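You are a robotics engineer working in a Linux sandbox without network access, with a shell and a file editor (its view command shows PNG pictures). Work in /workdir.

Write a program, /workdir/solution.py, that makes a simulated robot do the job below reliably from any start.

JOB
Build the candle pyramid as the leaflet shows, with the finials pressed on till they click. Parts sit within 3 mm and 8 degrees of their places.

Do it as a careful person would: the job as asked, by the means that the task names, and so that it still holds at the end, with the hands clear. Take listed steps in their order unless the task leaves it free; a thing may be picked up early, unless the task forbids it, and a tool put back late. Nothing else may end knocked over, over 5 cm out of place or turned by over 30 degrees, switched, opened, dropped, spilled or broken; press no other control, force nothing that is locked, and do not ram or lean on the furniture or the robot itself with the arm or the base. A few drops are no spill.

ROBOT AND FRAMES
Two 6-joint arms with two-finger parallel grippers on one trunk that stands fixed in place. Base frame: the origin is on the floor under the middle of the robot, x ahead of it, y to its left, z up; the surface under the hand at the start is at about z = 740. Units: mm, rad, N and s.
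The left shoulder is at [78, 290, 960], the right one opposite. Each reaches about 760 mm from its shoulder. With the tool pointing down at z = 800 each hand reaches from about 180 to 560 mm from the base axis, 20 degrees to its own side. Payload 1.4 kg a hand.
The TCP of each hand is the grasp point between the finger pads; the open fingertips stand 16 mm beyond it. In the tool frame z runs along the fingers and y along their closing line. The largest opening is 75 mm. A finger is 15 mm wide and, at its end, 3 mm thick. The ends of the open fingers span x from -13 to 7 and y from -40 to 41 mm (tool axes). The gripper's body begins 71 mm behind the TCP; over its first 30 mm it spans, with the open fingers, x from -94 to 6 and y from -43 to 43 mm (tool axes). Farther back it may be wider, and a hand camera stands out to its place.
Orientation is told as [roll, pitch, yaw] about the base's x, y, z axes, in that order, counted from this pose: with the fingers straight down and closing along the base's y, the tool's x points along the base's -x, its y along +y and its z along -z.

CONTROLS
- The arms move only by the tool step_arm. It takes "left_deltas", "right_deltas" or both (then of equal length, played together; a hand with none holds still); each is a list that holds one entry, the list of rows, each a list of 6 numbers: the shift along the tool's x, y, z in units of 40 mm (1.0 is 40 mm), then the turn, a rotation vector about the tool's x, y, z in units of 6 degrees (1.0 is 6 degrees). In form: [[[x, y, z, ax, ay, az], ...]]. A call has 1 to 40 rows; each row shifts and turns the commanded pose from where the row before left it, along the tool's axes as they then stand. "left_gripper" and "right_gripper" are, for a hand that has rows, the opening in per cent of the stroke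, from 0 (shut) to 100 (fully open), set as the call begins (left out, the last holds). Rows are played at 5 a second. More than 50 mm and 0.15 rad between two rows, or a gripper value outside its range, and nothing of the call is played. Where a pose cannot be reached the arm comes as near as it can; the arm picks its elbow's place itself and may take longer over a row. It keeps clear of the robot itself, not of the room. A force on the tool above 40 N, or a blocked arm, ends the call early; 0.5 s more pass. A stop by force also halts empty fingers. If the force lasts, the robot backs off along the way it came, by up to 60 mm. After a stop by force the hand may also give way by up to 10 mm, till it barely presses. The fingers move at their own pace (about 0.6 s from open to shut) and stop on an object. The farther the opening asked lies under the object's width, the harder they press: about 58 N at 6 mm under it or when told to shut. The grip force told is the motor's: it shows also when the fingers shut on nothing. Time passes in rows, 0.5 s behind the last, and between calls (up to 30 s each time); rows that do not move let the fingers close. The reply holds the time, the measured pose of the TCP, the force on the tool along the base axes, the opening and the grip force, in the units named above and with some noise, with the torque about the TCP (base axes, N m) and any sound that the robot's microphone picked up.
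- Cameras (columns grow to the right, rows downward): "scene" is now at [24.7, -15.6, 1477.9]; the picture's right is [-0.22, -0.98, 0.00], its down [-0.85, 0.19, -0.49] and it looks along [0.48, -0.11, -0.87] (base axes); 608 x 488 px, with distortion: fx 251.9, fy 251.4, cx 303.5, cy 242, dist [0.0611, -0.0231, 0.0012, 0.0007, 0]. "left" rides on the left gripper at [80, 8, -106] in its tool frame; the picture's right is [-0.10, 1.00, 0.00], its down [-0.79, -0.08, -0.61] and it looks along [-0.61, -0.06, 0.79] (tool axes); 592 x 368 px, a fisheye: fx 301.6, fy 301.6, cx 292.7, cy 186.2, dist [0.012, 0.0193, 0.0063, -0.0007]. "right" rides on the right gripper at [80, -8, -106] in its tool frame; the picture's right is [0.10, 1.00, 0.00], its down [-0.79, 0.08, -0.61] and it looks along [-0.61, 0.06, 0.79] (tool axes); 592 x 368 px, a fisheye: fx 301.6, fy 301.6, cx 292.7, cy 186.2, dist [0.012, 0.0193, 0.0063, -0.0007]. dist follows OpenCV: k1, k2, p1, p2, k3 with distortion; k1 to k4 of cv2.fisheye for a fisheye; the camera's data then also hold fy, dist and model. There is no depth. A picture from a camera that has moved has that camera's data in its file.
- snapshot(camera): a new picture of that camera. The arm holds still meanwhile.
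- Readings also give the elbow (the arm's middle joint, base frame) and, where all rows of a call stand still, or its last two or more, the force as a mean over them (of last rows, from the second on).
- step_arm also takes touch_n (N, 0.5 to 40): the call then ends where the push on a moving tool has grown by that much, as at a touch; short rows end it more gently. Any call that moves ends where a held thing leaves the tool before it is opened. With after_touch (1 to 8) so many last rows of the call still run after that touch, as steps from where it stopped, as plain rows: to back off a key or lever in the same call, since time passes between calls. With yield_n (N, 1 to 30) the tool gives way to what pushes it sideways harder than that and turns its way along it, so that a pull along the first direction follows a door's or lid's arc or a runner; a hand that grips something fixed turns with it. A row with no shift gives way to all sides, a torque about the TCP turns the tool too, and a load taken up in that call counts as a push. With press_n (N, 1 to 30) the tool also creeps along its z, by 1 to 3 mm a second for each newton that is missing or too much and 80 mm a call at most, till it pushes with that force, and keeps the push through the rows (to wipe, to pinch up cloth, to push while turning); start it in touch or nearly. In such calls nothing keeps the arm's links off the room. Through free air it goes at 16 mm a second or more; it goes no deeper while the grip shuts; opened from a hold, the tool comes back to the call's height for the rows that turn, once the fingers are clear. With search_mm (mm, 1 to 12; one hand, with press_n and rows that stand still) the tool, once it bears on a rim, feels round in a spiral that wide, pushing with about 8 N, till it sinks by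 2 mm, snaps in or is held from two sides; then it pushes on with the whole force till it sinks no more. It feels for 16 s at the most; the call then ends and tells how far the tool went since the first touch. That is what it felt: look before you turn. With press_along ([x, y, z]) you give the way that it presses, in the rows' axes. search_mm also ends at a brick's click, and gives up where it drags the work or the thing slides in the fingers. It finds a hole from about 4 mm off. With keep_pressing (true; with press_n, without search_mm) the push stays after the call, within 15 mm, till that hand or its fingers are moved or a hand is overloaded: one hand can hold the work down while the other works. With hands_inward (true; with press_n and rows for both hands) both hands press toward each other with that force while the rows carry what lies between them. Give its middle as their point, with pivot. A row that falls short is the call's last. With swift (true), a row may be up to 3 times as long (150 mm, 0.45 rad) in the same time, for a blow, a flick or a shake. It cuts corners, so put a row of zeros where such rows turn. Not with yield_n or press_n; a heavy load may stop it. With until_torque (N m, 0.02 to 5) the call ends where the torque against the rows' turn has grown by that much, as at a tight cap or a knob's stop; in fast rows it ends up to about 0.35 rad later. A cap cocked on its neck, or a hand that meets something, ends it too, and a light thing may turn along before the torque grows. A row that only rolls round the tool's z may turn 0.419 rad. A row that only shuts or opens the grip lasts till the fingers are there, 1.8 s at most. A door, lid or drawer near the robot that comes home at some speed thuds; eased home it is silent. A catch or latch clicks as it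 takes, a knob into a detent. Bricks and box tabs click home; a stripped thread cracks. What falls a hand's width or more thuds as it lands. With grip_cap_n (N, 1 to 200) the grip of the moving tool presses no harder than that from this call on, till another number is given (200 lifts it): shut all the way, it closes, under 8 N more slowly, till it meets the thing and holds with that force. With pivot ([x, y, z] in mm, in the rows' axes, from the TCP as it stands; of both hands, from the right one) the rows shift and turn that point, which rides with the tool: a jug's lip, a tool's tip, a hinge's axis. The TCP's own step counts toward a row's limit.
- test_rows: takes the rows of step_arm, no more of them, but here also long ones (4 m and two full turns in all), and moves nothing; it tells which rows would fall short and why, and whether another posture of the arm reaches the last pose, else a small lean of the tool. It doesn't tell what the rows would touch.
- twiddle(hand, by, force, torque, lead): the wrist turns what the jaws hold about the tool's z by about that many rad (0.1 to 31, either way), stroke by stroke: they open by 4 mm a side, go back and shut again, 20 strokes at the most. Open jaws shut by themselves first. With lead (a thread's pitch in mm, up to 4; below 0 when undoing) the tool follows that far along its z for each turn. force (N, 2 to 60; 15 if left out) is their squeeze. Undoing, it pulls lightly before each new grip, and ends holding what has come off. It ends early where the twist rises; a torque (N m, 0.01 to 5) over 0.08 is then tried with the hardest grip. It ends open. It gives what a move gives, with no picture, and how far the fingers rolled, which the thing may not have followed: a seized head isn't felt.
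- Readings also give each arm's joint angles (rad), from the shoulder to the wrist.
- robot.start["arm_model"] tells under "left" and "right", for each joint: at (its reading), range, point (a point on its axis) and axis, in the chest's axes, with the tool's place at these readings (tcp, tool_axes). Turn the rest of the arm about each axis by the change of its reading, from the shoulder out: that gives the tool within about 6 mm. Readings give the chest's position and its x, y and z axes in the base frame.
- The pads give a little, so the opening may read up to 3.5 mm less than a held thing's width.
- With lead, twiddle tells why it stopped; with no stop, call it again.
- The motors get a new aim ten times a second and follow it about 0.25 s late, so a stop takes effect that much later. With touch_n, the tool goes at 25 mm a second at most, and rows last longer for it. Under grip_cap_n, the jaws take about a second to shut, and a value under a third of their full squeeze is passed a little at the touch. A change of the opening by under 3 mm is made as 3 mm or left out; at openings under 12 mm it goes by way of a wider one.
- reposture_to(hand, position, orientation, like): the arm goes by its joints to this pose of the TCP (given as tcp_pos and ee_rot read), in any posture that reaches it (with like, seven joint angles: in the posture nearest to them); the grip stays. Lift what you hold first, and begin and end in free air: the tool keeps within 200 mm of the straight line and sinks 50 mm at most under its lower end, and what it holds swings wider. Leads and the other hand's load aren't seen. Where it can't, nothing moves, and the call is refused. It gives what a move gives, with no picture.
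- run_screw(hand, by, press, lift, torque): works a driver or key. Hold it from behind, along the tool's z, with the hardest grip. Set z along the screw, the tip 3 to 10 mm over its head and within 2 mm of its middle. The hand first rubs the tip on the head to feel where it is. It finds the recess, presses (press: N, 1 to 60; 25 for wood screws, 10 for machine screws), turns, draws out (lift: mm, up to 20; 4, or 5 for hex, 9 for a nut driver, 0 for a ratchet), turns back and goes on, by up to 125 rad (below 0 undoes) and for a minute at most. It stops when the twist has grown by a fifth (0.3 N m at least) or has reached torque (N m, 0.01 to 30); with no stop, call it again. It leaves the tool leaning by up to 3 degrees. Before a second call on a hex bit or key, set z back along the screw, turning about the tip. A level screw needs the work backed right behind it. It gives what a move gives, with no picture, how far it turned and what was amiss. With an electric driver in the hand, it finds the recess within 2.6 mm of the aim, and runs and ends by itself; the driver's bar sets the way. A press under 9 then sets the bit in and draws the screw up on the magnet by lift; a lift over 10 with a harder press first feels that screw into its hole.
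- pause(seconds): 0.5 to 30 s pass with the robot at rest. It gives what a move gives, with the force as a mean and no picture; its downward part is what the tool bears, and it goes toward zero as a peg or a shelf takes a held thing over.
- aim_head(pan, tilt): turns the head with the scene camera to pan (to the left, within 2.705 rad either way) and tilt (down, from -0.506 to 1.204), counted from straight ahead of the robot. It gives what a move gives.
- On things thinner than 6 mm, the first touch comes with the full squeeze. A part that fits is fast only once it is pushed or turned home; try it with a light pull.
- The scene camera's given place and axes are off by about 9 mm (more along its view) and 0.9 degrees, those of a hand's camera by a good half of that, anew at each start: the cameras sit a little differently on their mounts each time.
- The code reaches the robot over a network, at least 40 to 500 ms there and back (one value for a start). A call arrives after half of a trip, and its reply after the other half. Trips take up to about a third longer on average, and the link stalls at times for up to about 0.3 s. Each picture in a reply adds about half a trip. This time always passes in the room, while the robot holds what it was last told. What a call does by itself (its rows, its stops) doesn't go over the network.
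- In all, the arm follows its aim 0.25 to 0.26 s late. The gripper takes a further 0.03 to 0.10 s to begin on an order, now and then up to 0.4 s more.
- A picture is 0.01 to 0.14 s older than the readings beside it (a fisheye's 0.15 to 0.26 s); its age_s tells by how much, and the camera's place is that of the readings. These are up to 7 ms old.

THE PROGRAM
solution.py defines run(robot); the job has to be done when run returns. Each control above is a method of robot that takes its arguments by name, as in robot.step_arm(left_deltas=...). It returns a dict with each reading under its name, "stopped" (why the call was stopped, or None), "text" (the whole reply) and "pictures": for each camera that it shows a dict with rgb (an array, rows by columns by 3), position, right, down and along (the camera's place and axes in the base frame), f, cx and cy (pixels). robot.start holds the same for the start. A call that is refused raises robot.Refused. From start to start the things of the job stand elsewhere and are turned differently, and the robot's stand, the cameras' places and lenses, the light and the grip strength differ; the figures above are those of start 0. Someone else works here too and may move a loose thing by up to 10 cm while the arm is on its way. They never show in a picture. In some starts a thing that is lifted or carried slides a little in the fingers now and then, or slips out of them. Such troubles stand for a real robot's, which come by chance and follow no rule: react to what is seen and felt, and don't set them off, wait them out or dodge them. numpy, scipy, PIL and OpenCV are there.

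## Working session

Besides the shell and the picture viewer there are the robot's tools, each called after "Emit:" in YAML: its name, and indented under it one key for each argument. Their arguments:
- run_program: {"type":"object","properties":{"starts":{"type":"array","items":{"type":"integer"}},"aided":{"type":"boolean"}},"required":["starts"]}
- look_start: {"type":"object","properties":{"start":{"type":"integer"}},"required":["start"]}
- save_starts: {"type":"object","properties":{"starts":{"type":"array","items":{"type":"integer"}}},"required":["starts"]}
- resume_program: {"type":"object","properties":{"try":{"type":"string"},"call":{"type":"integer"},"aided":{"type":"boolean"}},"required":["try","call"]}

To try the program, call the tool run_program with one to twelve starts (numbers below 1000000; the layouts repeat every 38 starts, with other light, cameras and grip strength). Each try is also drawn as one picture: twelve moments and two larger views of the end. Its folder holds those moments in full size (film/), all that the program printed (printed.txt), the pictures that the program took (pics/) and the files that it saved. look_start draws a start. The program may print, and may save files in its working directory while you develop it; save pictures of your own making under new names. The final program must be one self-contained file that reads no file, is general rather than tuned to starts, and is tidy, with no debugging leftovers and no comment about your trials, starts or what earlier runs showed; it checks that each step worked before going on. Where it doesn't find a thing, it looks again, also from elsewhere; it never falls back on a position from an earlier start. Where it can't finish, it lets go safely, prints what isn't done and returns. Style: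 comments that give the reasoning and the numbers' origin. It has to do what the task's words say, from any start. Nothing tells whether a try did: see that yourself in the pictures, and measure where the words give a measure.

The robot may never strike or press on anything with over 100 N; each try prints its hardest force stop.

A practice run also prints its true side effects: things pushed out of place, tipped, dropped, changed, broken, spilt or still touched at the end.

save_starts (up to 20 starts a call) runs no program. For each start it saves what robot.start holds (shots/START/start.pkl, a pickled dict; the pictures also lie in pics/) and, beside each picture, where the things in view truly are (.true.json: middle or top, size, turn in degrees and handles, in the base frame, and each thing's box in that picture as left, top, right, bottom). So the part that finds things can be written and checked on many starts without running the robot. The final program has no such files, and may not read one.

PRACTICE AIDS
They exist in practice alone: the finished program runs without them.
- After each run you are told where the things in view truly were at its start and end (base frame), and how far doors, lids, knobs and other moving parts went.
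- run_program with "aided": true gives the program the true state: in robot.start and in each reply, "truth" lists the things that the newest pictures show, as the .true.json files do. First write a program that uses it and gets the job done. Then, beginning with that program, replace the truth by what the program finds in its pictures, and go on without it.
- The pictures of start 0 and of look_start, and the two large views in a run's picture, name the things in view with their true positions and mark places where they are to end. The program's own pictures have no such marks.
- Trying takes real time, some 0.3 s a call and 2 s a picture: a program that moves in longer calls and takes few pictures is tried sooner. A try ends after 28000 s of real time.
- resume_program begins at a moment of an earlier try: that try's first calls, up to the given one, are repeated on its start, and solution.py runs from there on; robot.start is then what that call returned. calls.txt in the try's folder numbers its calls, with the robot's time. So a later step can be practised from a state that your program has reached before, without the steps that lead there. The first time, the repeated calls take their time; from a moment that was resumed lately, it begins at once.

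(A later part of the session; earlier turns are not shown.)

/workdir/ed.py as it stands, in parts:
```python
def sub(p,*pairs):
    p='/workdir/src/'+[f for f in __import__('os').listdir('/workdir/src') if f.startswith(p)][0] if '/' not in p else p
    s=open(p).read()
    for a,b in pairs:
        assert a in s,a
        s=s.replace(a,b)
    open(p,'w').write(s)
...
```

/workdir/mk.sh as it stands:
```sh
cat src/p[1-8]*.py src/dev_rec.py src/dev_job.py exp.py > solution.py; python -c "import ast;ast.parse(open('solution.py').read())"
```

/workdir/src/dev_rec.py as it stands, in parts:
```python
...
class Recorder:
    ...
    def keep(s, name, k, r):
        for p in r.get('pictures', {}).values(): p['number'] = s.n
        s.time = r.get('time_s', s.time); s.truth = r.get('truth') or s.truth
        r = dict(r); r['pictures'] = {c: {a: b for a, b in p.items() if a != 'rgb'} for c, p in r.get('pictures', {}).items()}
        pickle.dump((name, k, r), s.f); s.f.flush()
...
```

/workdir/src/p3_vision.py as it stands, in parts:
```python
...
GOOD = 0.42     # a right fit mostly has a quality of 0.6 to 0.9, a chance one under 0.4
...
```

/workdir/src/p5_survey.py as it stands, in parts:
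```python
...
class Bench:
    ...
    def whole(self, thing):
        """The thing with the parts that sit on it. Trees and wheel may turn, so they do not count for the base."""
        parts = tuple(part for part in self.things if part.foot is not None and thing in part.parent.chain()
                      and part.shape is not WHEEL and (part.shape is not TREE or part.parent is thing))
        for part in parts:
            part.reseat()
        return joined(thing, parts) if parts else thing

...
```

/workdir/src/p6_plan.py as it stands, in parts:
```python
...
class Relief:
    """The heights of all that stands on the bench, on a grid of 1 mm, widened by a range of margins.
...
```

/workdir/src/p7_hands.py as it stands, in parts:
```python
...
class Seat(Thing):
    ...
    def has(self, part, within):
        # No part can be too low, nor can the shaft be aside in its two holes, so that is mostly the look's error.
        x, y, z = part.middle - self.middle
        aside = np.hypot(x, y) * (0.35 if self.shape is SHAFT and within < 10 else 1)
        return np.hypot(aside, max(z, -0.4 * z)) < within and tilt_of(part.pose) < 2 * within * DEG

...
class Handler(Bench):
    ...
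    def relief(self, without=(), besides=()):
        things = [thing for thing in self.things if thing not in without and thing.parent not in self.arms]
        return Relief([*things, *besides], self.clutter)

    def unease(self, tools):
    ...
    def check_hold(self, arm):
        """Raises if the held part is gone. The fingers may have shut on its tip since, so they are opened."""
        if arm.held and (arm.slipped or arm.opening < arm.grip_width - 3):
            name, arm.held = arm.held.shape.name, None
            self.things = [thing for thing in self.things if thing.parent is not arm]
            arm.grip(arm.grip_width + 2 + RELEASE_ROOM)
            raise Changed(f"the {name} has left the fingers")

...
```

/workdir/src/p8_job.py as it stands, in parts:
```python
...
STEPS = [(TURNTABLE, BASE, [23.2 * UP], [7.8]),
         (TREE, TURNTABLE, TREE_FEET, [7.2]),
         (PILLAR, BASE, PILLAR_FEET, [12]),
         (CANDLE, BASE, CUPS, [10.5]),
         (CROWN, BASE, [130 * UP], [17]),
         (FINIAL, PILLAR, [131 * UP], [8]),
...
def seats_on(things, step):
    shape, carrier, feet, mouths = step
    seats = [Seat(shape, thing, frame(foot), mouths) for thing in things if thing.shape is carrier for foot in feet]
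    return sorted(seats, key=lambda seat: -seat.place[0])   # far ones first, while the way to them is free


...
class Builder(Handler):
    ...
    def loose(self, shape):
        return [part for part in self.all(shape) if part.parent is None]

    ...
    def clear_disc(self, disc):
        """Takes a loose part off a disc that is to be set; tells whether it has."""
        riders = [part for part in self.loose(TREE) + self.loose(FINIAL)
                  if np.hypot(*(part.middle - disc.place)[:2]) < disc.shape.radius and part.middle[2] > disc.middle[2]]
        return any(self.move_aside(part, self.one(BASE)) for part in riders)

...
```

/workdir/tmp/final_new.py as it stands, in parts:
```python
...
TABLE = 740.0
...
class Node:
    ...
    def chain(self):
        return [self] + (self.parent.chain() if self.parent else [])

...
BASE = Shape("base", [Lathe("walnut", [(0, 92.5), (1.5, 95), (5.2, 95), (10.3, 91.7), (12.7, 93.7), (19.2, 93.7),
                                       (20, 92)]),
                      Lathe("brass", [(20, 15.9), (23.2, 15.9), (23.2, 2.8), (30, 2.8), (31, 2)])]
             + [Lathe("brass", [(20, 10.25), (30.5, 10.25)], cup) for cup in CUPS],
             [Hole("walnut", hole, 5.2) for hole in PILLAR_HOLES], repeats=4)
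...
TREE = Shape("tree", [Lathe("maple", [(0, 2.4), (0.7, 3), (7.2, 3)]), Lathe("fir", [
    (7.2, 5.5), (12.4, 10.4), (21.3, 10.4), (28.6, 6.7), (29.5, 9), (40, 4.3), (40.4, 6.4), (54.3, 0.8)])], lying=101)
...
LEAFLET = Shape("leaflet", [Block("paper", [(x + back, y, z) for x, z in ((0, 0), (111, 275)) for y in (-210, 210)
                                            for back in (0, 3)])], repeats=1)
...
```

```bash
cd /workdir && sed -n 285,330p src/p8*.py; cat src/p6*.py
```

```text
            ways = frame(thing.place + shares[:, None] * shift, turn_z(shares * spin)) @ frame(-thing.place)
            gaps = fixed.gaps(moved(ways @ thing.pose, thing.shape.skin), below=-1.0)
            if effort + 1.5 > least or gaps.min() < min(gaps[0], 11):
                continue
            total = effort + cost(ways[-1], least - effort)
            if total < least:
                drags = np.stack([each.costs for each in holds], 1).reshape(2, -1)
                # A tree turns in its hole, so the hand need not swing toward a pillar with it.
                stops = [shifted(tools, moved(way, axes) - axes) if thing.shape is TURNTABLE else way @ tools
                         for way in ways[2::2]]
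                for (arm, each), stop, opening in itertools.product(zip(self.arms, drags), stops, set(openings)):
                    some = (each < np.inf) & (openings == opening)
                    each[some] += pose_costs(arm, stop[some], others, opening)
                if drags.min() < np.inf:
                    which, grasp = np.unravel_index(drags.argmin(), drags.shape)
                    least, best = total, (ways[-1], self.arms[which], tools[grasp], stops[-1][grasp], openings[grasp])
                    note("  base move", thing.shape.name, shift, spin / DEG, total - effort, drags.min())  #DEV
        return best

    def drag(self, group, way, arm, tool, end, opening):
        """Moves a thing, with what stands in it, that way: the hand grips it at one pose and goes to another."""
        thing, slack = group[0], group[0].slack
        aim = self.grasp(arm, thing, tool, opening, opening - PICK_ROOM)
        # The pads have already drawn the thing to the middle between them.
        goal = end @ inverse(tool) @ arm.pose @ frame(moved(inverse(arm.pose), aim[:3, 3]) * [0, 1, 0])
        try:
            arm.glide(goal, 5.0, learn=False)
            if thing.shape is TURNTABLE:    # a millimetre at a tree is two degrees
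                arm.settle(goal, arm.place, 0.5)
        finally:
            for each in group:
                if each.parent not in group:
                    each.hang(each.parent, way @ each.pose, each.slack)
            self.release(arm)
        thing.slack = slack * [4, 4, 1, 1, 1, 3]
        self.see([arm], thing)
        thing.slack = slack
        note("  base now", thing.place, bearing(thing.local[:3, 0]) / DEG)  #DEV

    def foresee(self, base, number, without=(), besides=()):
        """The relief as it will be when the step of that number begins."""
        used = [BASE] + [step[0] for step in STEPS[:number]]
        gone = [thing for thing in self.things if thing.shape in used or thing.foot is not None]
        return self.relief([*without, *gone], [*besides, *pyramid_on(base, STEPS[:number])])

    def hardest_seat(self, base, now, limit):
# ---------------------------------------------------------------- room to move

def hand_points(opening):
    """Points on a hand's surface in its tool frame, closest together at the fingertips."""
    return np.vstack([FINGER_POINTS * [1, side, 1] + [0, side * opening / 2, 0] for side in (-1, 1)] + [BODY_POINTS])


FINGER_POINTS = np.vstack([solid.skin(spacing) for solid, spacing in zip(FINGERS[1].solids, (4, 8, 13, 13))])
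BODY_POINTS = np.vstack([solid.skin(15.0) for solid in PALM.solids + WRIST.solids])
BALL = unit(np.array([corner for corner in itertools.product((-1, 0, 1), repeat=3) if any(corner)]))


def link_points(calibration, angles, radius=42):
    """Points on the forearm, the wrist and the motor that stands out from it, as balls along them."""
    angles = angles + calibration.zeros
    elbow, wrist, sideways = np.moveaxis(skeleton(angles), -2, 0)
    motor = sideways - 55 * (turn_z(angles[..., 0]) @ turn_y(slopes(angles)[..., 2]))[..., 0]
    centres = np.stack([wrist + (elbow - wrist) * share for share in np.linspace(0, 1, 6)] + [sideways, motor], -2)
    return (centres[..., None, :] + radius * BALL).reshape(*angles.shape[:-1], 8 * len(BALL), 3) + calibration.root


class Relief:
    """The heights of all that stands on the bench, on a grid of 1 mm, widened by a range of margins.

    Hands come and go from straight above, so the room under an overhang is of no use to them.
    """
    CORNER, CELLS = np.array([0, -700]), (1000, 1460)
    MARGINS = np.array([0, 1, 2, 3, 4, 6, 8, 11, 15, 20, 26])

    def __init__(self, things, clutter):
        first = (self.CORNER - GRID[0, 0, :2]) / GRID_STEP
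        cells = [np.round(first[k] + np.arange(self.CELLS[k]) / GRID_STEP).astype(int) for k in (0, 1)]
        heights = np.int16(clutter.take(cells[0], 0, mode="clip").take(cells[1], 1, mode="clip"))
        heights[:PLATE_FRONT - 6] = PLATE_TOP - TABLE
        for thing in things + [Thing(PEDESTAL, frame([60, y, TABLE]), FIXED) for y in (-300, 300)]:
            for points in thing.shape.skins:
                self.raise_under(heights, moved(thing.pose, points) - [*self.CORNER, TABLE])
        layers = [heights]
        for step in np.diff(self.MARGINS):
            disc = np.hypot(*np.mgrid[-step:step + 1, -step:step + 1]) < step + 0.2 + 0.3 * (len(layers) % 2)
            layers.append(cv2.dilate(layers[-1], np.uint8(disc)))
        self.layers = np.stack(layers)

    @staticmethod
    def raise_under(heights, points):
        low = np.maximum(points[:, :2].min(0) - 1, 0).astype(int)
        window = heights[low[0]:max(int(points[:, 0].max()) + 2, 0), low[1]:max(int(points[:, 1].max()) + 2, 0)]
        solid, corners = np.zeros_like(window), np.int32(np.round(points[:, :2] - low))[:, ::-1]
        for height in np.unique(np.round(points[:, 2])) if window.size else ():
            cv2.fillConvexPoly(solid, cv2.convexHull(corners[points[:, 2] >= height - 1]), float(height))
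        np.maximum(window, solid, out=window)

    def gaps(self, points, sideways=0.0, below=0.0):
        """For each list of points, the least level distance to anything, less the allowances."""
        x, y = (np.clip(points[..., k] + (0.5 - self.CORNER[k]), 0, self.CELLS[k] - 1).astype(np.int32) for k in (0, 1))
        height = points[..., 2] - TABLE - below
        near = height < self.layers[-1][x, y]
        gaps = np.full(near.shape, 40.0, np.float32)
        gaps[near] = np.r_[-1, self.MARGINS][(height[near] >= self.layers[:, x[near], y[near]]).sum(0)]
        return (gaps - sideways).min(-1)

    def hides(self, points, eyes):
        """For each point and eye, whether anything stands between them."""
        return self.gaps(np.linspace(points, eyes, 20, axis=-2)[..., 2:, :]) < 0

    def hand_gaps(self, poses, points):
        # The farther from the TCP, the less exactly the hand's shape and place are known.
        allowance = np.clip(np.linalg.norm(points, axis=1) / 20 - 1.5, 0, 5)
        return self.gaps(moved(np.float32(poses), np.float32(points)), allowance, 1.2 + allowance)


def arm_points(arm, angles):
    """Points all over an arm, with what it holds, at one or many sets of joint angles."""
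    points = hand_points(arm.opening)[::2]
    if arm.held:
        points = np.r_[points, moved(arm.held.local, arm.held.shape.skin[::len(arm.held.shape.skin) // 250 + 1])]
    return np.concatenate([moved(arm.pose_at(angles), points), link_points(arm.calibration, angles)], -2)


def ascent(arm, angles, relief, steps=30):
    """Joint angles that lift the tool in steps of 10 mm.

    It goes straight up at first and while the elbow is well bent. After that it draws back as
    well, or the shoulder alone lifts it, whichever has more room.
    """
    path = [angles]
    for step in range(steps):
        here = path[-1]
        shifts = 10 * UP - np.array([[0], [4], [8]]) * level(here[0])
        ways = np.r_[arm.angles_at(shifted(arm.pose_at(here), shifts)), [here - [0, 0.02, 0, 0, 0, 0]]]
        straightening = (min(here[2], KINK + 0.65) - ways[:, 2]).clip(0) * (step > 2)
        cramped = arm.leeway(ways) < min(arm.leeway(here), 0.04) - 1e-6
        costs = np.array([0, 0.3, 0.6, 1]) + 30 * straightening + 100 * cramped
        if costs.argmin() > 0:
            costs += 10 / relief.gaps(arm_points(arm, ways)).clip(0.5, 20)
        path.append(ways[costs.argmin()])


def over_the_top(arm, goal, relief):
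    """The way up from where the arm is and the way down to the goal, high enough to cross between."""
    def clear(angles):
        return relief.gaps(arm_points(arm, angles), below=25.0) >= 20

    ways = [ascent(arm, arm.angles, relief), ascent(arm, goal, relief)]
    heights, ends = [arm.pose_at(way)[:, 2, 3] for way in ways], [np.argmax(clear(way)) for way in ways]
    while max(ends) < len(ways[0]):
        up, down = ways[0][:ends[0] + 1], ways[1][ends[1]::-1]
        across = between(up[-1], down[0], strides(up[-1], down[0], 20, 0.1))
        if clear(across).all():
            return up, across, down
        ends[int(heights[1][ends[1]] < heights[0][ends[0]])] += 1
    raise Trouble(f"the {arm.name} arm has no free way")


def guarded_points(arm, angles):
    """Points on an arm as its readings have it. The links count as thicker: the robot stops well before they meet."""
    read = Calibration(arm.side)
    return np.concatenate([moved(read.pose(angles), hand_points(arm.opening)[::2]), link_points(read, angles, 62)], -2)


def distance_between(arm, path, other, drop=0.0):
    """How near the arm comes along the path to the other one, also if that is lowered by the drop.

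    The robot refuses rows by its readings, which can put the hands 40 mm nearer than they are,
    so these count as well. They are known exactly, and need 25 mm less of a margin.
    """
    others = other.angles_at(shifted(other.pose, np.unique([0, -drop / 2, -drop])[:, None] * UP))
    true, read = (cKDTree(np.vstack(points(other, others))).query(points(arm, path), distance_upper_bound=80)[0].min()
                  for points in (arm_points, guarded_points))
    return min(true, read + 25)


# ---------------------------------------------------------------- grasps

SPINS = frame(rotation=turn_z(np.arange(0, 360, 10) * DEG))
PICK_ROOM, RELEASE_ROOM = 11.0, 7.0     # how much wider than the part the fingers open
HOVER = 48.0    # over a grasp; the fingertips then clear a pillar's top by 13


class Grasps:
    """The ways to hold a part across its axis, as tool poses in the part's frame.

    Each site gives the height over the foot where the pads end, and the part's width there.
    The fingers are at one of the leans (degrees) from the axis, which they cross at one of the
    depths beyond the TCP. A keyed part has holes to line up, so its spin in the hand matters.
    """
    PAD = np.array([(6.8, 0, 16), (-4.2, 0, 16), (6.8, 0, 4), (-15, 0, 4)])

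    def __init__(self, shape, sites, depths, leans, keyed=False, by_ends=False):
        rows = []
        for (rank, (height, width)), depth, lean in itertools.product(enumerate(sites), depths, leans):
            pose = frame(rotation=attitude(0, lean * DEG)) @ frame(-depth * UP)
            crossing = (height - moved(pose, self.PAD)[:, 2].min()) * UP
            if shape.distance(moved(shifted(pose, crossing), hand_points(width + 3))).min() > 0.3:
                # A small forward lean gives the hand's camera its best view. At -37 degrees it sees
                # the part end on, and cannot tell how far off it is. A deep grip holds best.
                cost = min(((lean - 20) / 60) ** 2, 2) + 12 * np.exp(-((lean + 37) / 14) ** 2) + (depth / 12) ** 4
                rows.append((shifted(pose, crossing), crossing, width, cost + 3 * rank))
        for side, height, lean in itertools.product((-90, 90), (2, 3.5), range(-30, 51, 20)) if by_ends else ():
            # Between foot and tip, to get a lying part out from where its sides cannot be reached.
            pose = frame(rotation=attitude(side * DEG, lean * DEG)) @ frame([-1.3, 0, -12])
            pose = shifted(pose, (height - moved(pose, self.PAD)[:, 2].min()) * UP)
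            rows.append((inverse(shape.rests()[1]) @ pose, shape.middle, shape.height, 5 + height / 2))
        self.poses, self.crossings, self.widths, self.costs = map(np.array, zip(*rows))
        self.keyed = keyed


STEEP, ANY_LEAN = range(-20, 70, 5), range(-120, 121, 10)
GRASPS = {
    CUP: Grasps(CUP, [(2.5, 20.5)], [9], STEEP),
    BAR: Grasps(BAR, [(8, 45)], [9], STEEP),
    TURNTABLE: Grasps(TURNTABLE, [(11, 18)], [7], STEEP, keyed=True),
    CROWN: Grasps(CROWN, [(11.5, 32)], [7], STEEP, keyed=True),
    WHEEL: Grasps(WHEEL, [(28.5, 18)], [7], STEEP),
    TREE: Grasps(TREE, [(15, 21), (24, 18), (35, 13)], [6, 10, 12],
                 [*range(-150, -20, 15), *STEEP, *range(70, 151, 10)]),
    PILLAR: Grasps(PILLAR, [(104, 18), (46, 18)], [4, 11], ANY_LEAN),
    CANDLE: Grasps(CANDLE, [(40, 14)], [4, 12], ANY_LEAN),
    FINIAL: Grasps(FINIAL, [(2.5, 18)], [7, 11, 13], range(-145, 146, 10), by_ends=True),
    SHAFT: Grasps(SHAFT, [(130, 16)], [5, 11.5], ANY_LEAN),
}


def body_gaps(arm, angles, points):
    """How far a hand stays from the robot's body as the readings have it, since the robot refuses to go nearer."""
    # Besides the hand itself it keeps two balls clear, one round the fingertips and one round their roots.
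    points, radii = np.r_[points, [(0, 0, 10), (-44, 0, -30)]], np.r_[np.zeros(len(points)), 17, 45]
    x, y, z = np.moveaxis(moved(shifted(tool_pose(angles), [60, 300 * arm.side, 960]), points), -1, 0)
    plate = x - PLATE_FRONT, z - PLATE_TOP - 15
    pedestal = np.hypot(x - 60, np.abs(y) - 300) - PEDESTAL.radius, z - TABLE - PEDESTAL.height
    return (np.linalg.norm(np.clip([plate, pedestal], 0, None), axis=1).min(0) - radii).min(-1)


def slant_costs(poses):
    """A closing line that is not level would tip the part as the fingers shut or open."""
    return 25 * poses[..., 2, 1] ** 2


def pose_costs(arm, poses, relief, opening, lift=HOVER, reserve=1):
    """How awkward each tool pose is to come down to; infinite where it is out of reach or has no room.

    A plan keeps a reserve of both, since a part never sits in the fingers quite as planned.
    """
    angles = arm.angles_at(np.array([poses, shifted(poses, lift * UP)]))
    # A nearly straight elbow has little reach left for corrections, and makes them coarse.
    spare, angles = arm.leeway(angles - [0, 0, 0.08, 0, 0, 0]).min(0), angles[0]
    left, gaps, points = np.flatnonzero(spare > 0.02 + 0.04 * reserve), np.zeros(len(poses)), hand_points(opening)
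    corners = points[ConvexHull(points).vertices]
    for some in (corners, points[::6], points):
        for batch in np.array_split(left, len(left) * len(some) // 200000 + 1):
            gaps[batch] = relief.hand_gaps(shifted(poses[batch], 2.5 * (1 - reserve) * UP), some)
            if (poses[batch, 0, 3] < 380).any():    # aims lead by 5 to 10 mm
                gaps[batch] = np.minimum(gaps[batch], (body_gaps(arm, angles[batch], some) - 10) / 3)
        left = left[gaps[left] >= reserve]
    costs = np.full(len(poses), np.inf)
    # The weights make a roomy pose with a well-bent elbow and a straight wrist cost about 1.
    posture = 0.25 * (angles[left, 4:] ** 2).sum(1) + (0.9 / (angles[left, 2] - KINK).clip(0.45, 1.2)) ** 4 - 0.3
    costs[left] = 8 / gaps[left].clip(0.5, 15) + 0.15 / spare[left].clip(None, 0.5) + posture
    # No camera measures the links, so their places are known to a centimetre only.
    room = relief.gaps(link_points(arm.calibration, angles[left]), 8, 8)
    costs[left] += np.where(room < 0, np.inf, (12 - room).clip(0) / 3)
    # Nor is the edge of the robot's plate measured, which the camera of a forward leaning hand comes near.
    past_edge = moved(poses[left], corners)[..., ::2] - [PLATE_FRONT, PLATE_TOP]
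    costs[left] += (22 - np.linalg.norm(past_edge.clip(0), axis=2).min(1)).clip(0) / 4
    return costs


class Holds:
    """All grasps of a part at one pose, with their costs.

    The axes of the costs are: arm, grasp, choices that are free again at the next pose, and
    the spin in the hand that a keyed part keeps. A lying part may be taken a little askew,
    since the closing fingers turn it straight.
    """

    def __init__(self, arms, thing, relief, room=PICK_ROOM, lift=HOVER, picking=True):
        grasps, pose = GRASPS[thing.shape], thing.pose
        choices = [(0, room)] + [(0, 6)] * picking
        if picking and tilt_of(pose) > 1:
            choices += [(k * 15, room + abs(k) * 6) for k in (-1, 1, -2, 2)]
        skews, rooms = np.array(choices).T[..., None]
        spins = SPINS[::18] if thing.shape is BAR else SPINS[np.abs((pose @ SPINS)[:, 2, 1]) < 0.4]
        crossings = moved(pose, grasps.crossings)[:, None, None]
        tools = frame(crossings, turn_z(skews * DEG)) @ shifted(pose @ spins @ grasps.poses[:, None, None], -crossings)
        widths = grasps.widths[:, None, None]
        openings = np.broadcast_to(widths + rooms, tools.shape[:3])
        own = grasps.costs[:, None, None] / 2 + (skews * widths / 270) ** 2 + 3 * (rooms < room) + slant_costs(tools)
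        costs = np.array([own] * len(arms))
        for (arm, each), opening in itertools.product(zip(arms, costs), np.unique(openings)):
            each[openings == opening] += pose_costs(arm, tools[openings == opening], relief, opening, lift)
        for (arm, each), (height, cost) in itertools.product(zip(arms, costs), [(lift, 4), (0, 1.5)] * picking):
            # Without a view of the part, the grasp has only the survey to go by.
            free = each < np.inf
            eyes = (tools[free] @ arm.mount)[:, :3, 3] + height * UP
            each[free] += cost * relief.hides(np.broadcast_to(crossings, (*free.shape, 3))[free], eyes)
        axes = (len(tools), -1, len(SPINS) // 4) if grasps.keyed else (len(tools), -1, 1)
        self.tools, self.openings = tools.reshape(*axes, 4, 4), openings.reshape(axes)
        self.costs = costs.reshape(len(arms), *axes)
        self.least = self.costs.min(2, keepdims=True)


def viewpoints(arm, target):
    """Joint angles that show the target in the part of the hand's picture that the fingers leave free."""
    heading, dip, distance, aside, below = np.array(list(itertools.product(
        np.arange(0, 360, 15) * DEG, np.array([12, 25, 40, 55, 70]) * DEG, (185, 225, 280, 350, 430),
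        np.array([-25, 0, 25]) * DEG, np.array([16, 25]) * DEG))).T
    sight = attitude(heading, np.pi / 2 - dip)
    rotation = sight @ turn_x(aside) @ turn_y(below)
    angles = arm.angles_at(frame(target - sight[:, :, 2] * distance[:, None] - rotation @ arm.mount[:3, 3], rotation))
    return angles[arm.leeway(angles) > 0.08]
```

```bash
cd /workdir && cat src/p5*.py; cat ed.py; cat exp.py; cat src/p9_run.py
```

```text
# ---------------------------------------------------------------- survey

# Looks for either hand: x, y to its own side, z, then in degrees the heading toward the middle,
# the lean and a sideways tilt. They cover the bench, turn every joint both ways, and stay
# 80 mm over the tallest part, more than an arm is off before it is calibrated.
SURVEY = [(230, 330, 990, 0, -7, 0), (430, 330, 1010, -10, 8, 0), (520, 230, 1000, 60, 30, -15),
          (420, 230, 1000, 95, 6, 0), (400, 60, 1000, 85, 12, -10), (420, 60, 1010, 10, 10, 10),
          (235, 70, 990, 0, -7, 0), (380, 110, 1000, -65, 5, 15), (330, 220, 980, 40, 35, 0)]
LARGE = BASE, CROWN, WHEEL, TURNTABLE, LONG_RACK, WIDE_RACK
# The holes in which parts may stand: the part, what has the holes, and where in that the part's foot is.
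SOCKETS = [(CANDLE, WIDE_RACK, [(x, y, 4) for x in (-27, 27) for y in (-72, -24, 24, 72)]),
           (PILLAR, WIDE_RACK, [(x, y, 13) for x in (-27, 27) for y in (-72, -24, 24, 72)]),
           (SHAFT, LONG_RACK, [(0, y, 4) for y in (-94.5, 94.5)]),
           (TREE, TURNTABLE, TREE_FEET), (PILLAR, BASE, PILLAR_FEET), (CANDLE, BASE, CUPS)]
COUNTS = {**dict.fromkeys(LARGE, 1), CANDLE: 4, PILLAR: 4, SHAFT: 1, TREE: 4, FINIAL: 4, LEAFLET: 1}
LEVELS = 0, 22, 9, 31, 139  # where a part may come to lie: bench, base or rack, a loose disc, turntable, crown
DISCS, PERCHES = (TURNTABLE, CROWN, WHEEL), (27, 139, 175)  # a disc may also lie on the pin, the pillars or the crown
STANDING, SEATED = sigmas(1.5, 0.2, 0.2, 2), sigmas(0.3, 0.3, 0.15, 4)
CALIBRATED = sigmas(0.7, 0.7, 0.1, 0.1)     # the place of a picture that the calibration has gone by


def double(thing, slack, pose=None):
    """A stand-in for the thing, for fits that are not to move it."""
    other = Thing(thing.shape, thing.pose if pose is None else pose, slack)
    other.members = thing, *thing.members
    return other


class Shot:
    """A hand's picture with the readings beside it and the fits of the things that it shows."""

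    def __init__(self, arm, picture):
        self.arm, self.motors, self.sense, self.fits = arm, arm.motors, arm.sense, {}
        self.view = View(picture, arm.mount, FIXED, arm)

    def place_view(self, slack):
        calibration = self.arm.calibration
        self.view.hang(None, calibration.pose(self.motors - calibration.play * self.sense) @ self.arm.mount, slack)
        self.view.screens = [screen for screen in self.view.screens if screen.parent] + self.arm.body()
        return self.view


def find_mount(arm, shots):
    """Finds how the camera sits on the hand, from the fingers in its pictures."""
    camera = Node(arm.mount, sigmas(4, 4, 0.6, 0.6), arm)
    for shot in shots:
        shot.view.hang(camera, camera.pose, FIXED)
    for _ in range(2):
        fits = measure([(shot.view, finger) for shot in shots[::-2] for finger in arm.fingers], arm.hand)
        camera.slack = sigmas(1, 1, 0.3, 0.3)
    if np.median([fit.quality for fit in fits]) < GOOD:
        raise Trouble(f"the {arm.name} camera does not show its fingers")
    arm.mount = camera.local
    for shot in shots:
        shot.view.screen_with(arm.hand)
        shot.place_view(FIXED)


def calibrate(shots):
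    """Finds the arms' errors and the things' places on the bench that best explain all fits."""
    rows = [(shot, thing, fit) for shot in shots for thing, fit in shot.fits.items()]
    arms = list(dict.fromkeys(shot.arm for shot, _, _ in rows))
    things = list(dict.fromkeys(thing for _, thing, _ in rows))
    of_arm = np.array([arms.index(shot.arm) for shot, _, _ in rows])
    of_thing = [things.index(thing) for _, thing, _ in rows]
    motors, sense = np.array([(shot.motors, shot.sense) for shot, _, _ in rows]).swapaxes(0, 1)
    unseen = inverse(np.array([shot.arm.mount @ fit.pose for shot, _, fit in rows]))
    strengths, axes = np.linalg.eigh([fit.information for _, _, fit in rows])
    weights = axes * np.sqrt(strengths.clip(0))[:, None]
    before, size = np.array([thing.pose for thing in things]), len(Calibration.SIZES)

    def unpacked(numbers):
        steps = numbers[size * len(arms):].reshape(-1, 3) * [20, 20, 0.3]
        return ([Calibration(arm.side, numbers[size * k:size * (k + 1)]) for k, arm in enumerate(arms)],
                frame(before[:, :3, 3] + steps * [1, 1, 0], turn_z(steps[:, 2]) @ before[:, :3, :3]))

    def misfits(numbers, trust):
        calibrations, poses = unpacked(numbers)
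        tools = np.array([each.pose(motors - each.play * sense) for each in calibrations])[of_arm, range(len(rows))]
        errors = np.einsum("ni,nij->nj", twist_of(unseen @ inverse(tools) @ poses[of_thing]), weights)
        return np.r_[(errors * trust).ravel(), numbers]

    numbers, trust = np.concatenate([arm.calibration.numbers for arm in arms] + [np.zeros(3 * len(things))]), 0.1
    for _ in range(3):
        numbers = least_squares(misfits, numbers, args=(trust,), max_nfev=3, x_scale=10.0).x
        errors = misfits(numbers, 1.0)[:6 * len(rows)].reshape(-1, 6)
        # An arm repeats itself less well than a fit does, and a fit that is far off is a wrong one.
        trust = 0.4 / np.sqrt(1 + (errors ** 2).sum(1, keepdims=True) / 12 ** 2)
    calibrations, poses = unpacked(numbers)
    for arm, calibration in zip(arms, calibrations):
        arm.calibration = calibration
        arm.drop_trim()
    for thing, pose in zip(things, poses):
        thing.hang(None, pose, STANDING)


def map_bench(evidence):
    """Over the grid: where the bench is bare, and heights for whatever else stands about."""
    green, grey = (evidence.slices(colour, 0).sum(0) for colour in ("bench", "grey"))
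    seen = green[..., 1]
    bare = green[..., 0] > 0.6 * seen + 0.1
    unknown = ndimage.binary_opening((seen > 1.5) & (green[..., 0] + grey[..., 0] < 0.25 * seen), np.ones((3, 3)))
    unknown[:np.argmax(bare.sum(1) > 80) + 3] = False   # the floor before the bench
    beside = ~ndimage.binary_dilation(bare.sum(0) > 10, iterations=30)  # the next table's kit has tall rods
    return bare, np.maximum(55 * unknown, 180 * beside)


class Bench:
    """What is known of the bench: the arms, the things on it and the pictures taken of it."""

    def __init__(self, robot):
        self.robot, self.arms = robot, [Arm(robot, "left"), Arm(robot, "right")]
        self.things, self.views = [], []
        self.casts = {camera: bench_tint(picture["rgb"]) for camera, picture in robot.start["pictures"].items()}
        self.bare = self.clutter = np.zeros(GRID.shape[:2])
        self.homes = {}         # where a thing stood before it was slid aside
        self.mirages = []       # where a closer look did not show a part
        self.mishaps = []       # the poses of the hands when there was trouble
        self.random = np.random.default_rng(0)

    def all(self, shape):
        return [thing for thing in self.things if thing.shape is shape]

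    def one(self, shape):
        if not self.all(shape):
            raise Changed(f"the {shape.name} is not to be seen")
        return self.all(shape)[0]

    def whole(self, thing):
        """The thing with the parts that sit on it. Trees and wheel may turn, so they do not count for the base."""
        parts = tuple(part for part in self.things if part.foot is not None and thing in part.parent.chain()
                      and part.shape is not WHEEL and (part.shape is not TREE or part.parent is thing))
        for part in parts:
            part.reseat()
        return joined(thing, parts) if parts else thing

    def large(self):
        return [self.whole(thing) for thing in self.things if thing.shape in LARGE and not thing.parent]

    def picture(self, camera):
        return dict(self.robot.snapshot(camera=camera)["pictures"][camera], bench=self.casts[camera])

    def head_view(self):
        picture = self.picture("scene")
        axes = Rotation.from_matrix(np.transpose([picture["right"], picture["down"], picture["along"]]))
        view = View(picture, frame(picture["position"], axes.as_matrix()), sigmas(12, 8, 0.8, 1.2))
        return self.anchored(view)

    def anchored(self, view):
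        """The view, with its pose corrected by the large things that it shows."""
        measure([(view, double(thing, STANDING)) for thing in self.large()], self.things)
        view.slack = sigmas(1, 1 if self.things else 6, 0.1, 0.1)
        return view

    def survey(self, pan):
        """Calibrates both arms on the large things, then finds all the others. With a pan, all looks are varied."""
        self.things, shots = [], []
        for arm in self.arms:
            arm.calibration = Calibration(arm.side)
            arm.sweep(arm.parked, 75)
        self.robot.aim_head(pan=pan, tilt=1.05)
        overview = self.head_view()
        for shape in LARGE:
            self.find(shape, [overview], shape.rests())
        base = self.one(BASE)
        for arm in self.arms:
            own = self.tour(arm, pan != 0)
            find_mount(arm, own)
            own.sort(key=lambda shot: -visible(shot.view, base, []))
            for shot in own:
                known = sum(len(other.fits) > 1 for other in own)
                self.sight(shot, sigmas(16, 10, 3, 2.5) / (1 + known), sigmas(4, 0.1, 0.1, 8) / (1 + known))
                if len(shot.fits) > 1 and known < 4:
                    calibrate(shots + own)
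            if sum(len(shot.fits) > 0 for shot in own) < 6:
                raise Trouble(f"the {arm.name} camera shows too little to calibrate its arm")
            shots += own
            calibrate(shots)
        # In the head's one picture a tray can pass for a rack, so the racks are looked for anew in the hands'.
        self.things = [thing for thing in self.things if thing.shape not in (LONG_RACK, WIDE_RACK)]
        for shape in LARGE:
            self.find(shape, [shot.place_view(CALIBRATED) for shot in shots], shape.rests())
        for shot in shots:
            self.sight(shot, sigmas(2, 2, 0.3, 0.3), STANDING)
        calibrate(shots)
        # What the hands do not see clearly as well was a false find of the head's coarse picture.
        self.things = [thing for thing in self.things
                       if sum(shot.fits[thing].quality > 0.6 for shot in shots if thing in shot.fits) > 1]
        self.views = [self.head_view()] + [shot.place_view(CALIBRATED) for shot in shots]
        self.find_missing()

    def find_missing(self):
        for height, shape in [*itertools.product([0], LARGE), *itertools.product(PERCHES, DISCS)]:
            self.find(shape, self.views, shape.rests(height))
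        # The leaflet has the wall's colour, so only its edges tell where behind the base it stands.
        behind = [(0, frame(base.place + [x, y, 0]))
                  for base in self.all(BASE) for x in (160, 210) for y in range(-120, 121, 60)]
        self.find(LEAFLET, self.views[:1], [], behind)
        for shape, carrier, feet in SOCKETS:
            carriers = [thing for thing in self.all(carrier) if carrier is not TURNTABLE or thing.place[2] > TABLE + 5]
            # A part that was brushed may be left leaning in its hole.
            for leans in ([np.zeros(3)], 13 * DEG * level(np.arange(0, 360, 90) * DEG)):
                holes = [(0, frame(foot, turn(lean))) for thing in carriers
                         for foot in moved(thing.pose, np.array(feet)) for lean in leans]
                self.find(shape, self.views, [], holes)
        for shaft, rack in itertools.product(self.all(SHAFT), self.all(LONG_RACK)):
            if not self.all(SLEEVE):
                self.things.append(Thing(SLEEVE, inverse(rack.pose) @ frame([*shaft.place[:2], TABLE]), FIXED, rack))
        for height, shape in itertools.product(LEVELS, (TREE, FINIAL, CANDLE, PILLAR, SHAFT)):
            self.find(shape, self.views, shape.rests(height))
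        self.bare, self.clutter = map_bench(Evidence(self.views, self.things))

    def take_stock(self):
        """Looks over the bench again, from new places, forgets what is gone and looks for what is missing."""
        self.views = [self.head_view()]
        for arm in self.arms:
            for shot in self.tour(arm, True) if arm.held is None else ():
                shot.view.screen_with(arm.hand)
                self.views.append(self.anchored(shot.place_view(sigmas(2, 2, 0.3, 0.3))))
        for thing in [thing for thing in self.things if not thing.parent and thing.shape is not LEAFLET]:
            whole = self.whole(thing)
            group = [other for other in self.things if thing in other.chain()]
            self.things = [other for other in self.things if other not in group]
            quality, pose = self.try_place(whole.shape, thing.pose, 0.4)
            if quality < GOOD and whole.members:
                # What is built on the base goes along with it.
                places = Evidence(self.views, self.things).likely_poses(whole.shape, [frame(rotation=pose[:3, :3])])
                trials = [self.try_place(whole.shape, place, 1.0) for _, place in places[:3]]
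                quality, pose = max([(quality, pose)] + trials, key=lambda trial: trial[0])
            if quality > 0.7 * GOOD or whole.members:
                thing.hang(None, pose, STANDING)
                self.things += group
            else: note("  gone", thing.shape.name, thing.middle, quality)  #DEV
        self.check_pin()
        self.find_spin()
        for part in self.fallen(GOOD):
            self.things = [thing for thing in self.things if part not in thing.chain()]
        self.find_missing()

    def check_pin(self):
        """A turntable that is found off its pin counts as loose again, and its trees as missing."""
        for turntable in [thing for thing in self.all(TURNTABLE) if thing.foot is not None]:
            known, self.things = self.things, [thing for thing in self.things if turntable not in thing.chain()]
            for height in (0, PERCHES[0]) if self.try_place(TURNTABLE, turntable.pose, 0.1)[0] < GOOD + 0.1 else ():
                self.find(TURNTABLE, self.views, TURNTABLE.rests(height))
            if all(np.linalg.norm(found.place - turntable.place) < 4 for found in self.all(TURNTABLE)):
                self.things = known

    def find_spin(self):
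        """Finds in the latest pictures how the turntable stands on its pin, since a touch sets it spinning."""
        for turntable in [thing for thing in self.all(TURNTABLE) if thing.foot is not None]:
            whole = self.whole(turntable)
            views = self.best_views(whole, self.views)[:3]
            for view in views:
                view.hang(None, view.pose, view.slack)
            trials = [double(whole, SEATED, whole.pose @ frame(rotation=turn_z(spin * DEG)))
                      for spin in range(0, 360, 12)]
            # Outline that is in the wrong place counts against a spin. A change has to gain about one hole's worth.
            fits = [measure([(view, trial) for view in views], self.things) for trial in trials]
            merits = [sum((fit.quality - 0.3) * fit.count for fit in each) + 6 * (each is fits[0]) for each in fits]
            note("  spin", (bearing(trials[np.argmax(merits)].pose[:3, 0]) - bearing(turntable.pose[:3, 0])) / DEG, np.int32(np.sort(merits)[::-1][:4] - merits[0]))  #DEV
            turntable.hang(turntable.parent, trials[np.argmax(merits)].pose, SEATED)
            turntable.reseat()

    def fallen(self, least):
        """The loosely standing parts of the pyramid that the latest pictures show with less than that quality."""
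        def quality(part):
            views = [view for view in self.best_views(part, self.views) if visible(view, part, self.things) > 0.4]
            fits = measure([(view, double(part, 2 * SEATED)) for view in views], self.things)
            return max([fit.quality for fit in fits if fit.count > 2 * Fit.FEWEST] or [GOOD])

        qualities = {part: quality(part)
                     for shape in (TREE, PILLAR, CANDLE) for part in self.all(shape) if part.foot is not None}
        note("  fallen", *["%s%d" % (part.shape.name[:2], 100 * q) for part, q in qualities.items()])  #DEV
        return [part for part in qualities if qualities[part] < least]

    def try_place(self, shape, pose, doubt):
        views = self.best_views(Thing(shape, pose, FIXED), self.views)
        return self.try_pose(shape, pose, views, doubt) if views else (GOOD, pose)

    def tour(self, arm, varied):
        shots, rise = [], max([0] + [thing.top - TABLE - 170 for thing in self.things
                                     if thing.shape is not LEAFLET and thing.parent not in self.arms])
        for x, y, z, *degrees in SURVEY + varied * self.random.uniform(-1, 1, (len(SURVEY), 6)) * [20, 30, 0, 15, 3, 0]:
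            heading, lean, tilt = np.array(degrees) * DEG * [-arm.side, 1, arm.side]
            angles = arm.angles_at(frame([x, y * arm.side, z + rise], attitude(heading, lean) @ turn_x(tilt)))
            if leeway(angles) > 0.04 or not varied:
                arm.sweep(angles, 75)
                shots.append(Shot(arm, self.picture(arm.name)))
        arm.sweep(arm.parked)
        return shots

    def sight(self, shot, view_slack, thing_slack):
        """Fits the things in one of the survey's pictures. Their places are left to the calibration."""
        shot.place_view(view_slack)
        shown = [thing for thing in self.things if visible(shot.view, thing, []) > 0.45]
        fits = measure([(shot.view, double(thing, thing_slack)) for thing in shown], shown)
        shot.fits = {thing: fit for thing, fit in zip(shown, fits) if fit.quality > GOOD}

    def find(self, shape, views, rests, places=None):
        """Looks for the things of that shape that are not known yet: in those resting poses, or at those places."""
        found, count = [], COUNTS[shape] - len(self.all(shape))
        if count > 0 and places is None:
            taller = [thing for thing in self.things if thing.top > TABLE + moved(rests[0], shape.middle)[2]]
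            places = Evidence(views, taller).likely_poses(shape, rests)[:count + 3]
        for score, pose in places if count > 0 else ():
            thing = Thing(shape, pose, FIXED)
            best = self.best_views(thing, views)
            if best:
                pose = max((self.try_pose(shape, guess, best[:2], 1.0) for guess in guesses(shape, pose, rests)),
                           key=lambda trial: trial[0])[1]
                score -= 0.2 * sum(np.linalg.norm(thing.middle - mirage) < 15 for mirage in self.mirages)
                found.append((*self.try_pose(shape, pose, best, 0.4), score))
        if found: note("  find", shape.name, *["%.2f/%.2f@%s" % (q, s, moved(p, shape.middle).round().astype(int).tolist()) for q, p, s in sorted(found, key=lambda t: -t[0] - t[2])[:count + 1]])  #DEV
        for quality, pose, score in sorted(found, key=lambda trial: -trial[0] - trial[2]):
            thing = Thing(shape, pose, STANDING)
            # Slim outlines fit other things' edges by chance with up to 0.48.
            if quality > (0.5 if shape.lying else GOOD) and len(self.all(shape)) < COUNTS[shape] and self.can_be(thing):
                self.things.append(thing)

    def can_be(self, thing):
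        """Whether the thing rests on something and is not within another."""
        skin = moved(thing.pose, thing.shape.skin[::5])
        core, borne = (skin + thing.middle) / 2, skin[:, 2].min() < TABLE + 6
        for other in self.things:
            outer, inner = (other.shape.distance(moved(inverse(other.pose), points)) for points in (skin, core))
            same = other.shape is thing.shape and np.linalg.norm(thing.middle - other.middle) < 14
            if same or (inner < 0).mean() > 0.3:
                return False
            borne |= outer.min() < 5 and other.shape is not LEAFLET
        return borne

    def best_views(self, thing, views):
        merits = [visible(view, thing, self.things) ** 2 / np.linalg.norm(view.place - thing.middle) for view in views]
        return [views[k] for k in np.argsort(merits)[:-6:-1] if merits[k] > 0.2 * max(merits)]

    def try_pose(self, shape, pose, views, doubt):
        """Fits the shape near the pose, leaving the views as they are; gives the mean quality and the fitted pose."""
        leaning = 0.2 < tilt_of(pose) < 1.4     # that leaves more freedom, so it has to fit better
        propped = leaning or tilt_of(pose) > 1 and not shape.is_small or shape in DISCS and pose[2, 3] > TABLE + 5
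        up, tilt = (3, 8) if propped else (0.3, 0.5)
        slack = sigmas(max(5, shape.reach / 10), up, tilt, 15 if shape.reach < 110 else 6)
        thing = Thing(shape, pose, doubt * slack)
        before = {node: node.local for view in views for node in view.chain()}
        fits = measure([(view, thing) for view in views], self.things)
        for node, local in before.items():
            node.local = local
        return np.mean([fit.quality for fit in fits]) - 0.06 * leaning, thing.pose


def guesses(shape, pose, rests):
    """The poses to try at a place that the colours point to, since they say little about the turn."""
    middle = moved(pose, shape.middle) * [1, 1, 0] + UP * TABLE
    if not rests:
        return [pose]
    if shape.is_small:
        # A tree may have toppled against a rack.
        rests = rests + [shape.resting(60 * DEG, rests[0][2, 3])] * (shape is TREE)
        return [frame(middle, turn_z(spin * DEG)) @ rest
                for rest in rests for spin in range(0, 360 if tilt_of(rest) else 1, 45)]
    spins = [0, 180] if tilt_of(pose) else np.arange(3) * 120 / shape.repeats if shape.repeats > 2 else [0]
    return [frame(middle, turn_z(spin * DEG)) @ shifted(pose, -middle) for spin in spins]


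def sub(p,*pairs):
    p='/workdir/src/'+[f for f in __import__('os').listdir('/workdir/src') if f.startswith(p)][0] if '/' not in p else p
    s=open(p).read()
    for a,b in pairs:
        assert a in s,a
        s=s.replace(a,b)
    open(p,'w').write(s)
def swap(p,start,end,new):
    p='/workdir/src/'+[f for f in __import__('os').listdir('/workdir/src') if f.startswith(p)][0]
    s=open(p).read(); a=s.index(start); b=s.index(end,a) if end else len(s)
    open(p,'w').write(s[:a]+new+s[b:])
def run(robot):
    CLOCK[0]=r=Recorder(robot); first=robot.start['time_s']<700
    b=Unpick(open('/workdir/runs/rf2064/state59.pkl' if first else '/workdir/runs/rf2053/state57.pkl','rb')).load()
    b.robot=r
    for a in b.arms:
        a.robot=r; a.slipped=False; a.read(robot.start); a.aim=a.motors+[0,.02,-.015,0,0,0]; a.pin_aim()
    xy,yaw,counts,spin=((591,13.7),33,(1,2),0) if first else ((553,-29),39,(1,4,4),-7.6)
    base=b.one(BASE); base.hang(None,frame([*xy,TABLE],turn_z(yaw*DEG)),STANDING)
    b.things=[t for t in b.things if t.shape not in [s[0] for s in STEPS[:len(counts)]]]
    for k,n in enumerate(counts):
        for s in seats_on(b.things,STEPS[k])[:n]:
            t=Thing(s.shape,s.pose@frame(rotation=turn_z(spin*DEG*(k==0))),SEATED); s.keep(t); b.things.append(t)
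    try:
        b.recover(True,False); b.mishaps=[]; b.site=b.one(BASE).place; b.ready_for=len(counts)-1
        if first:
            for _ in range(12):
                b.persist()
                if not b.open_seats(STEPS[0]) and len(b.open_seats(STEPS[1]))<3: break
        else:
            b.square_turntable(5); b.back_off(False)
        note('DONE')
    except Exception: traceback.print_exc(file=LOG,chain=False); LOG.flush()
def run(robot):
    """Builds the pyramid. If that fails, it puts down what it holds, parks the arms and says what is missing."""
    builder = Builder(robot)
    try:
        builder.build()
        print("The pyramid is built.")
    except (Trouble, robot.Refused) as trouble:
        print(f"Giving up: {trouble}.")
        for _ in range(3):
            with contextlib.suppress(Trouble, robot.Refused):
                builder.back_off(True)
        for shape, *_ in STEPS:
            missing = COUNTS[shape] - sum(part.foot is not None for part in builder.all(shape))
            if missing:
                print(f"Not done: {missing} x {shape.name}.")
```

```bash
cd /workdir && grep -n "class Thing" -A60 src/p2_shapes.py src/p1_frames.py src/p3_vision.py | cut -d- -f3- | head -120; grep -n "class Node" -A45 src/*.py | cut -d- -f3- | head -70
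```

```text
src/p2_shapes.py:257:class Thing(Node):
    members = ()    # the things that it stands for, if it is an assembly
    foot = None     # where it sits on its parent, once it is part of the pyramid
    clicked, presses = False, 0

    def __init__(self, shape, local, slack, parent=None):
        super().__init__(local, slack, parent)
        self.shape = shape

    def reseat(self):
        """Takes back what looks have shifted a seated part by, since its fit does not let it wander."""
        if self.foot is not None:
            self.local = frame(self.foot, turn_z(bearing(self.local[:3, 0]) * (self.shape in (TURNTABLE, WHEEL))))

    @property
    def middle(self):
        return moved(self.pose, self.shape.middle)

    @property
    def top(self):
        return moved(self.pose, self.shape.skin)[:, 2].max()


@functools.lru_cache(8)
def joined(carrier, parts):
    """One thing for a carrier and the turned parts that stand in it, so that all their edges count together."""
    own, into = carrier.shape, inverse(carrier.pose)
    solids = [solid.shifted(moved(into, part.place)) for part in parts for solid in part.shape.solids]
    whole = Thing(Shape(own.name, own.solids + solids, own.holes), np.eye(4), FIXED, carrier)
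    whole.members = carrier, *parts
    return whole


src/p1_frames.py:140:class Node:
    """A pose within its parent's, with the slack (one sigma, parent's axes) that a look may take up."""

    def __init__(self, local, slack, parent=None):
        self.local, self.slack, self.parent = local, np.array(slack, float), parent

    @property
    def pose(self):
        return self.local if self.parent is None else self.parent.pose @ self.local

    @property
    def place(self):
        return self.pose[:3, 3].copy()

    def chain(self):
        return [self] + (self.parent.chain() if self.parent else [])

    def hang(self, parent, pose, slack):
        self.parent, self.slack = parent, np.array(slack, float)
        self.local = pose if parent is None else inverse(parent.pose) @ pose

    def adjust(self, step):
        self.local = frame(self.local[:3, 3] + step[:3], turn(step[3:]) @ self.local[:3, :3])

    def slack_frame(self):
        return frame(self.place, self.parent.pose[:3, :3] if self.parent else np.eye(3))
```

```bash
cd /workdir && cp -r src tmp/src_bak13 && cat > tmp/e74.py <<'EOF'
import sys; sys.path.insert(0,'/workdir')
from ed import *
sub('p8',('''        """Takes a loose part off a disc that is to be set; tells whether it has."""
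''','''        """Takes a loose part off a disc that is to be set; tells whether it has. Trees in their holes ride along."""
        for seat, tree in itertools.product(seats_on([disc], STEPS[1]), self.loose(TREE)):
            if np.linalg.norm(tree.middle - seat.middle) < 7:
                seat.keep(tree)
'''))
sub('p7',('''        things = [thing for thing in self.things if thing not in without and thing.parent not in self.arms]
        return Relief([*things, *besides], self.clutter)
''','''        return Relief([thing for thing in self.not_held() if thing not in without] + [*besides], self.clutter)
'''),('''            self.things = [thing for thing in self.things if thing.parent is not arm]
''','''            self.things = self.not_held()
'''))
sub('p5',('''    def large(self):
''','''    def not_held(self):
        return [thing for thing in self.things if not any(arm in thing.chain() for arm in self.arms)]

    def large(self):
'''),('''        shots, rise = [], max([0] + [thing.top - TABLE - 170 for thing in self.things
                                     if thing.shape is not LEAFLET and thing.parent not in self.arms])
''','''        shots = []
        rise = max([0] + [thing.top - TABLE - 170 for thing in self.not_held() if thing.shape is not LEAFLET])
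'''),('''            if quality > 0.7 * GOOD or whole.members:
''','''            if quality > 0.7 * GOOD or whole.members and thing.shape is BASE:
'''))
EOF
python tmp/e74.py && python fin.py && (cat tmp/exp_orig.py | head -4; cat exp.py) > tmp/x.py && mv tmp/x.py exp.py && bash mk.sh && head -8 exp.py && ls tmp/stop_on_trouble; cat src/dev_job.py src/dev_rec.py
```

```text
2832 lines; longest 120
TROUBLES=[0]
def trouble_hook(b):
    TROUBLES[0]+=1
    if os.path.exists('/workdir/tmp/stop_on_trouble') or TROUBLES[0]>13 or CLOCK[0].time>5000: traceback.print_exc(file=LOG); raise RuntimeError('stop')
def run(robot):
    CLOCK[0]=r=Recorder(robot); first=robot.start['time_s']<700
    b=Unpick(open('/workdir/runs/rf2064/state59.pkl' if first else '/workdir/runs/rf2053/state57.pkl','rb')).load()
    b.robot=r
import io, os
LOG=open('log.txt','w'); CLOCK=[None]; SEEN=[0]
def note(*a): print('%4d'%(CLOCK[0].n if CLOCK[0] else 0),*['%.2f'%x if isinstance(x,(float,np.floating)) else x for x in a],file=LOG,flush=True)
def sounds(t): return [l[:90] for l in dict.fromkeys(t.split("\n")) if any(w in l.lower() for w in('sound','click','thud','slid','slip','heard'))]
def seen(b,views,fits,subjects):
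    SEEN[0]+=1; ims=[]
    for v in views:
        F=[f for (w,t),f in fits.items() if w is v]; c=v.project(subjects[-1].place*.6+subjects[-1].middle*.4); R=110 if subjects[-1].shape.radius<30 else 170
        im=cv2.resize((np.clip((v.rgb/255.)**.75*1.15,0,1)*255).astype(np.uint8),None,fx=3,fy=3,interpolation=cv2.INTER_CUBIC)
        for f in F:
            W=getattr(f,'weights',None)
            if W is None or len(W)!=len(f.pixels): W=np.zeros(len(f.pixels))
            for p,w in zip(f.pixels,W): cv2.circle(im,tuple(int(x) for x in((p+.5)*3-.5)*16),22,(0,255,255) if w>.4 else (255,0,255),-1,cv2.LINE_AA,4)
        c=np.clip(c,R,v.size-R).astype(int); im=im[3*(c[1]-R):3*(c[1]+R),3*(c[0]-R):3*(c[0]+R)][::-1,::-1,::-1]
        ims.append(cv2.resize(im,(600,600),interpolation=cv2.INTER_AREA))
    cv2.imwrite('look%03d.jpg'%SEEN[0],np.hstack(ims))
    note('  look',SEEN[0],' | '.join(' '.join('%s%d'%(t.shape.name[:2],f.quality*100) for (w,t),f in fits.items() if w is v) for v in views),
         'arm',twist_of(inverse(views[0].parent.pose_at(views[0].parent.angles))@views[0].parent.local)[:3].round(1))
class Pick(pickle.Pickler):
    def persistent_id(s,o):
        if isinstance(o,Recorder): return ('robot',)
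        if isinstance(o,Shape): return ('shape',ALL_SHAPES.index(o))
        if isinstance(o,type) and globals().get(o.__name__) is o and o.__module__==Shape.__module__: return ('class',o.__name__)
class Unpick(pickle.Unpickler):
    def persistent_load(s,p): return CLOCK[0] if p[0]=='robot' else ALL_SHAPES[p[1]] if p[0]=='shape' else globals()[p[1]]
ALL_SHAPES=[BASE,TURNTABLE,CROWN,WHEEL,PILLAR,CANDLE,TREE,FINIAL,SHAFT,WIDE_RACK,LONG_RACK,LEAFLET,SLEEVE,*FINGERS,PALM,WRIST,CUP,BAR]
def checkpoint(b,label=''):
    v,b.views=b.views,[]
    with open('state%d.pkl'%CLOCK[0].n,'wb') as f: Pick(f).dump(b)
    b.views=v; note('CHECKPOINT',label,'t=%.0f'%CLOCK[0].time,'cpu=%.0f'%time.process_time(),'mem=%d'%(__import__('resource').getrusage(0).ru_maxrss/1024))
    if os.path.exists('/workdir/tmp/stop_at') and label==open('/workdir/tmp/stop_at').read().strip(): raise RuntimeError('stop at')
def begin(robot,cls):
    CLOCK[0]=r=Recorder(robot)
    if robot.start['time_s']>1:
        f=open('/workdir/tmp/resume.txt').read().strip(); r.n=int(f.split('state')[-1][:-4]); b=Unpick(open(f,'rb')).load(); b.__class__=cls
        if not hasattr(b,'casts'): b.casts=old_casts(f)
        for a in b.arms:
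            if not hasattr(a,'calls_since_pin'): a.calls_since_pin=np.inf; a.readings=robot.start[a.name+'_joint angles']
        return b
    return cls(r)
def old_casts(f):
    import glob
    return {c:bench_tint(cv2.imread(sorted(glob.glob(os.path.dirname(f)+'/pics/*_%s.*g'%c))[0])[...,::-1]) for c in('left','right','scene')}
import pickle, time, sys, traceback
np.set_printoptions(precision=2, suppress=True, linewidth=200)
class Recorder:
    def __init__(s, robot):
        s.robot, s.start, s.Refused, s.f, s.n, s.time = robot, robot.start, robot.Refused, open('rec.pkl', 'wb'), 0, 0
        s.truth = robot.start.get('truth'); s.keep('start', {}, robot.start)
    def keep(s, name, k, r):
        for p in r.get('pictures', {}).values(): p['number'] = s.n
        s.time = r.get('time_s', s.time); s.truth = r.get('truth') or s.truth
        r = dict(r); r['pictures'] = {c: {a: b for a, b in p.items() if a != 'rgb'} for c, p in r.get('pictures', {}).items()}
        pickle.dump((name, k, r), s.f); s.f.flush()
    def __getattr__(s, name):
        if name.startswith('__'): raise AttributeError(name)
        def call(**k):
            r = getattr(s.robot, name)(**k); s.n += 1; s.keep(name, k, r); return r
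        return call
ls: cannot access 'tmp/stop_on_trouble': No such file or directory
```

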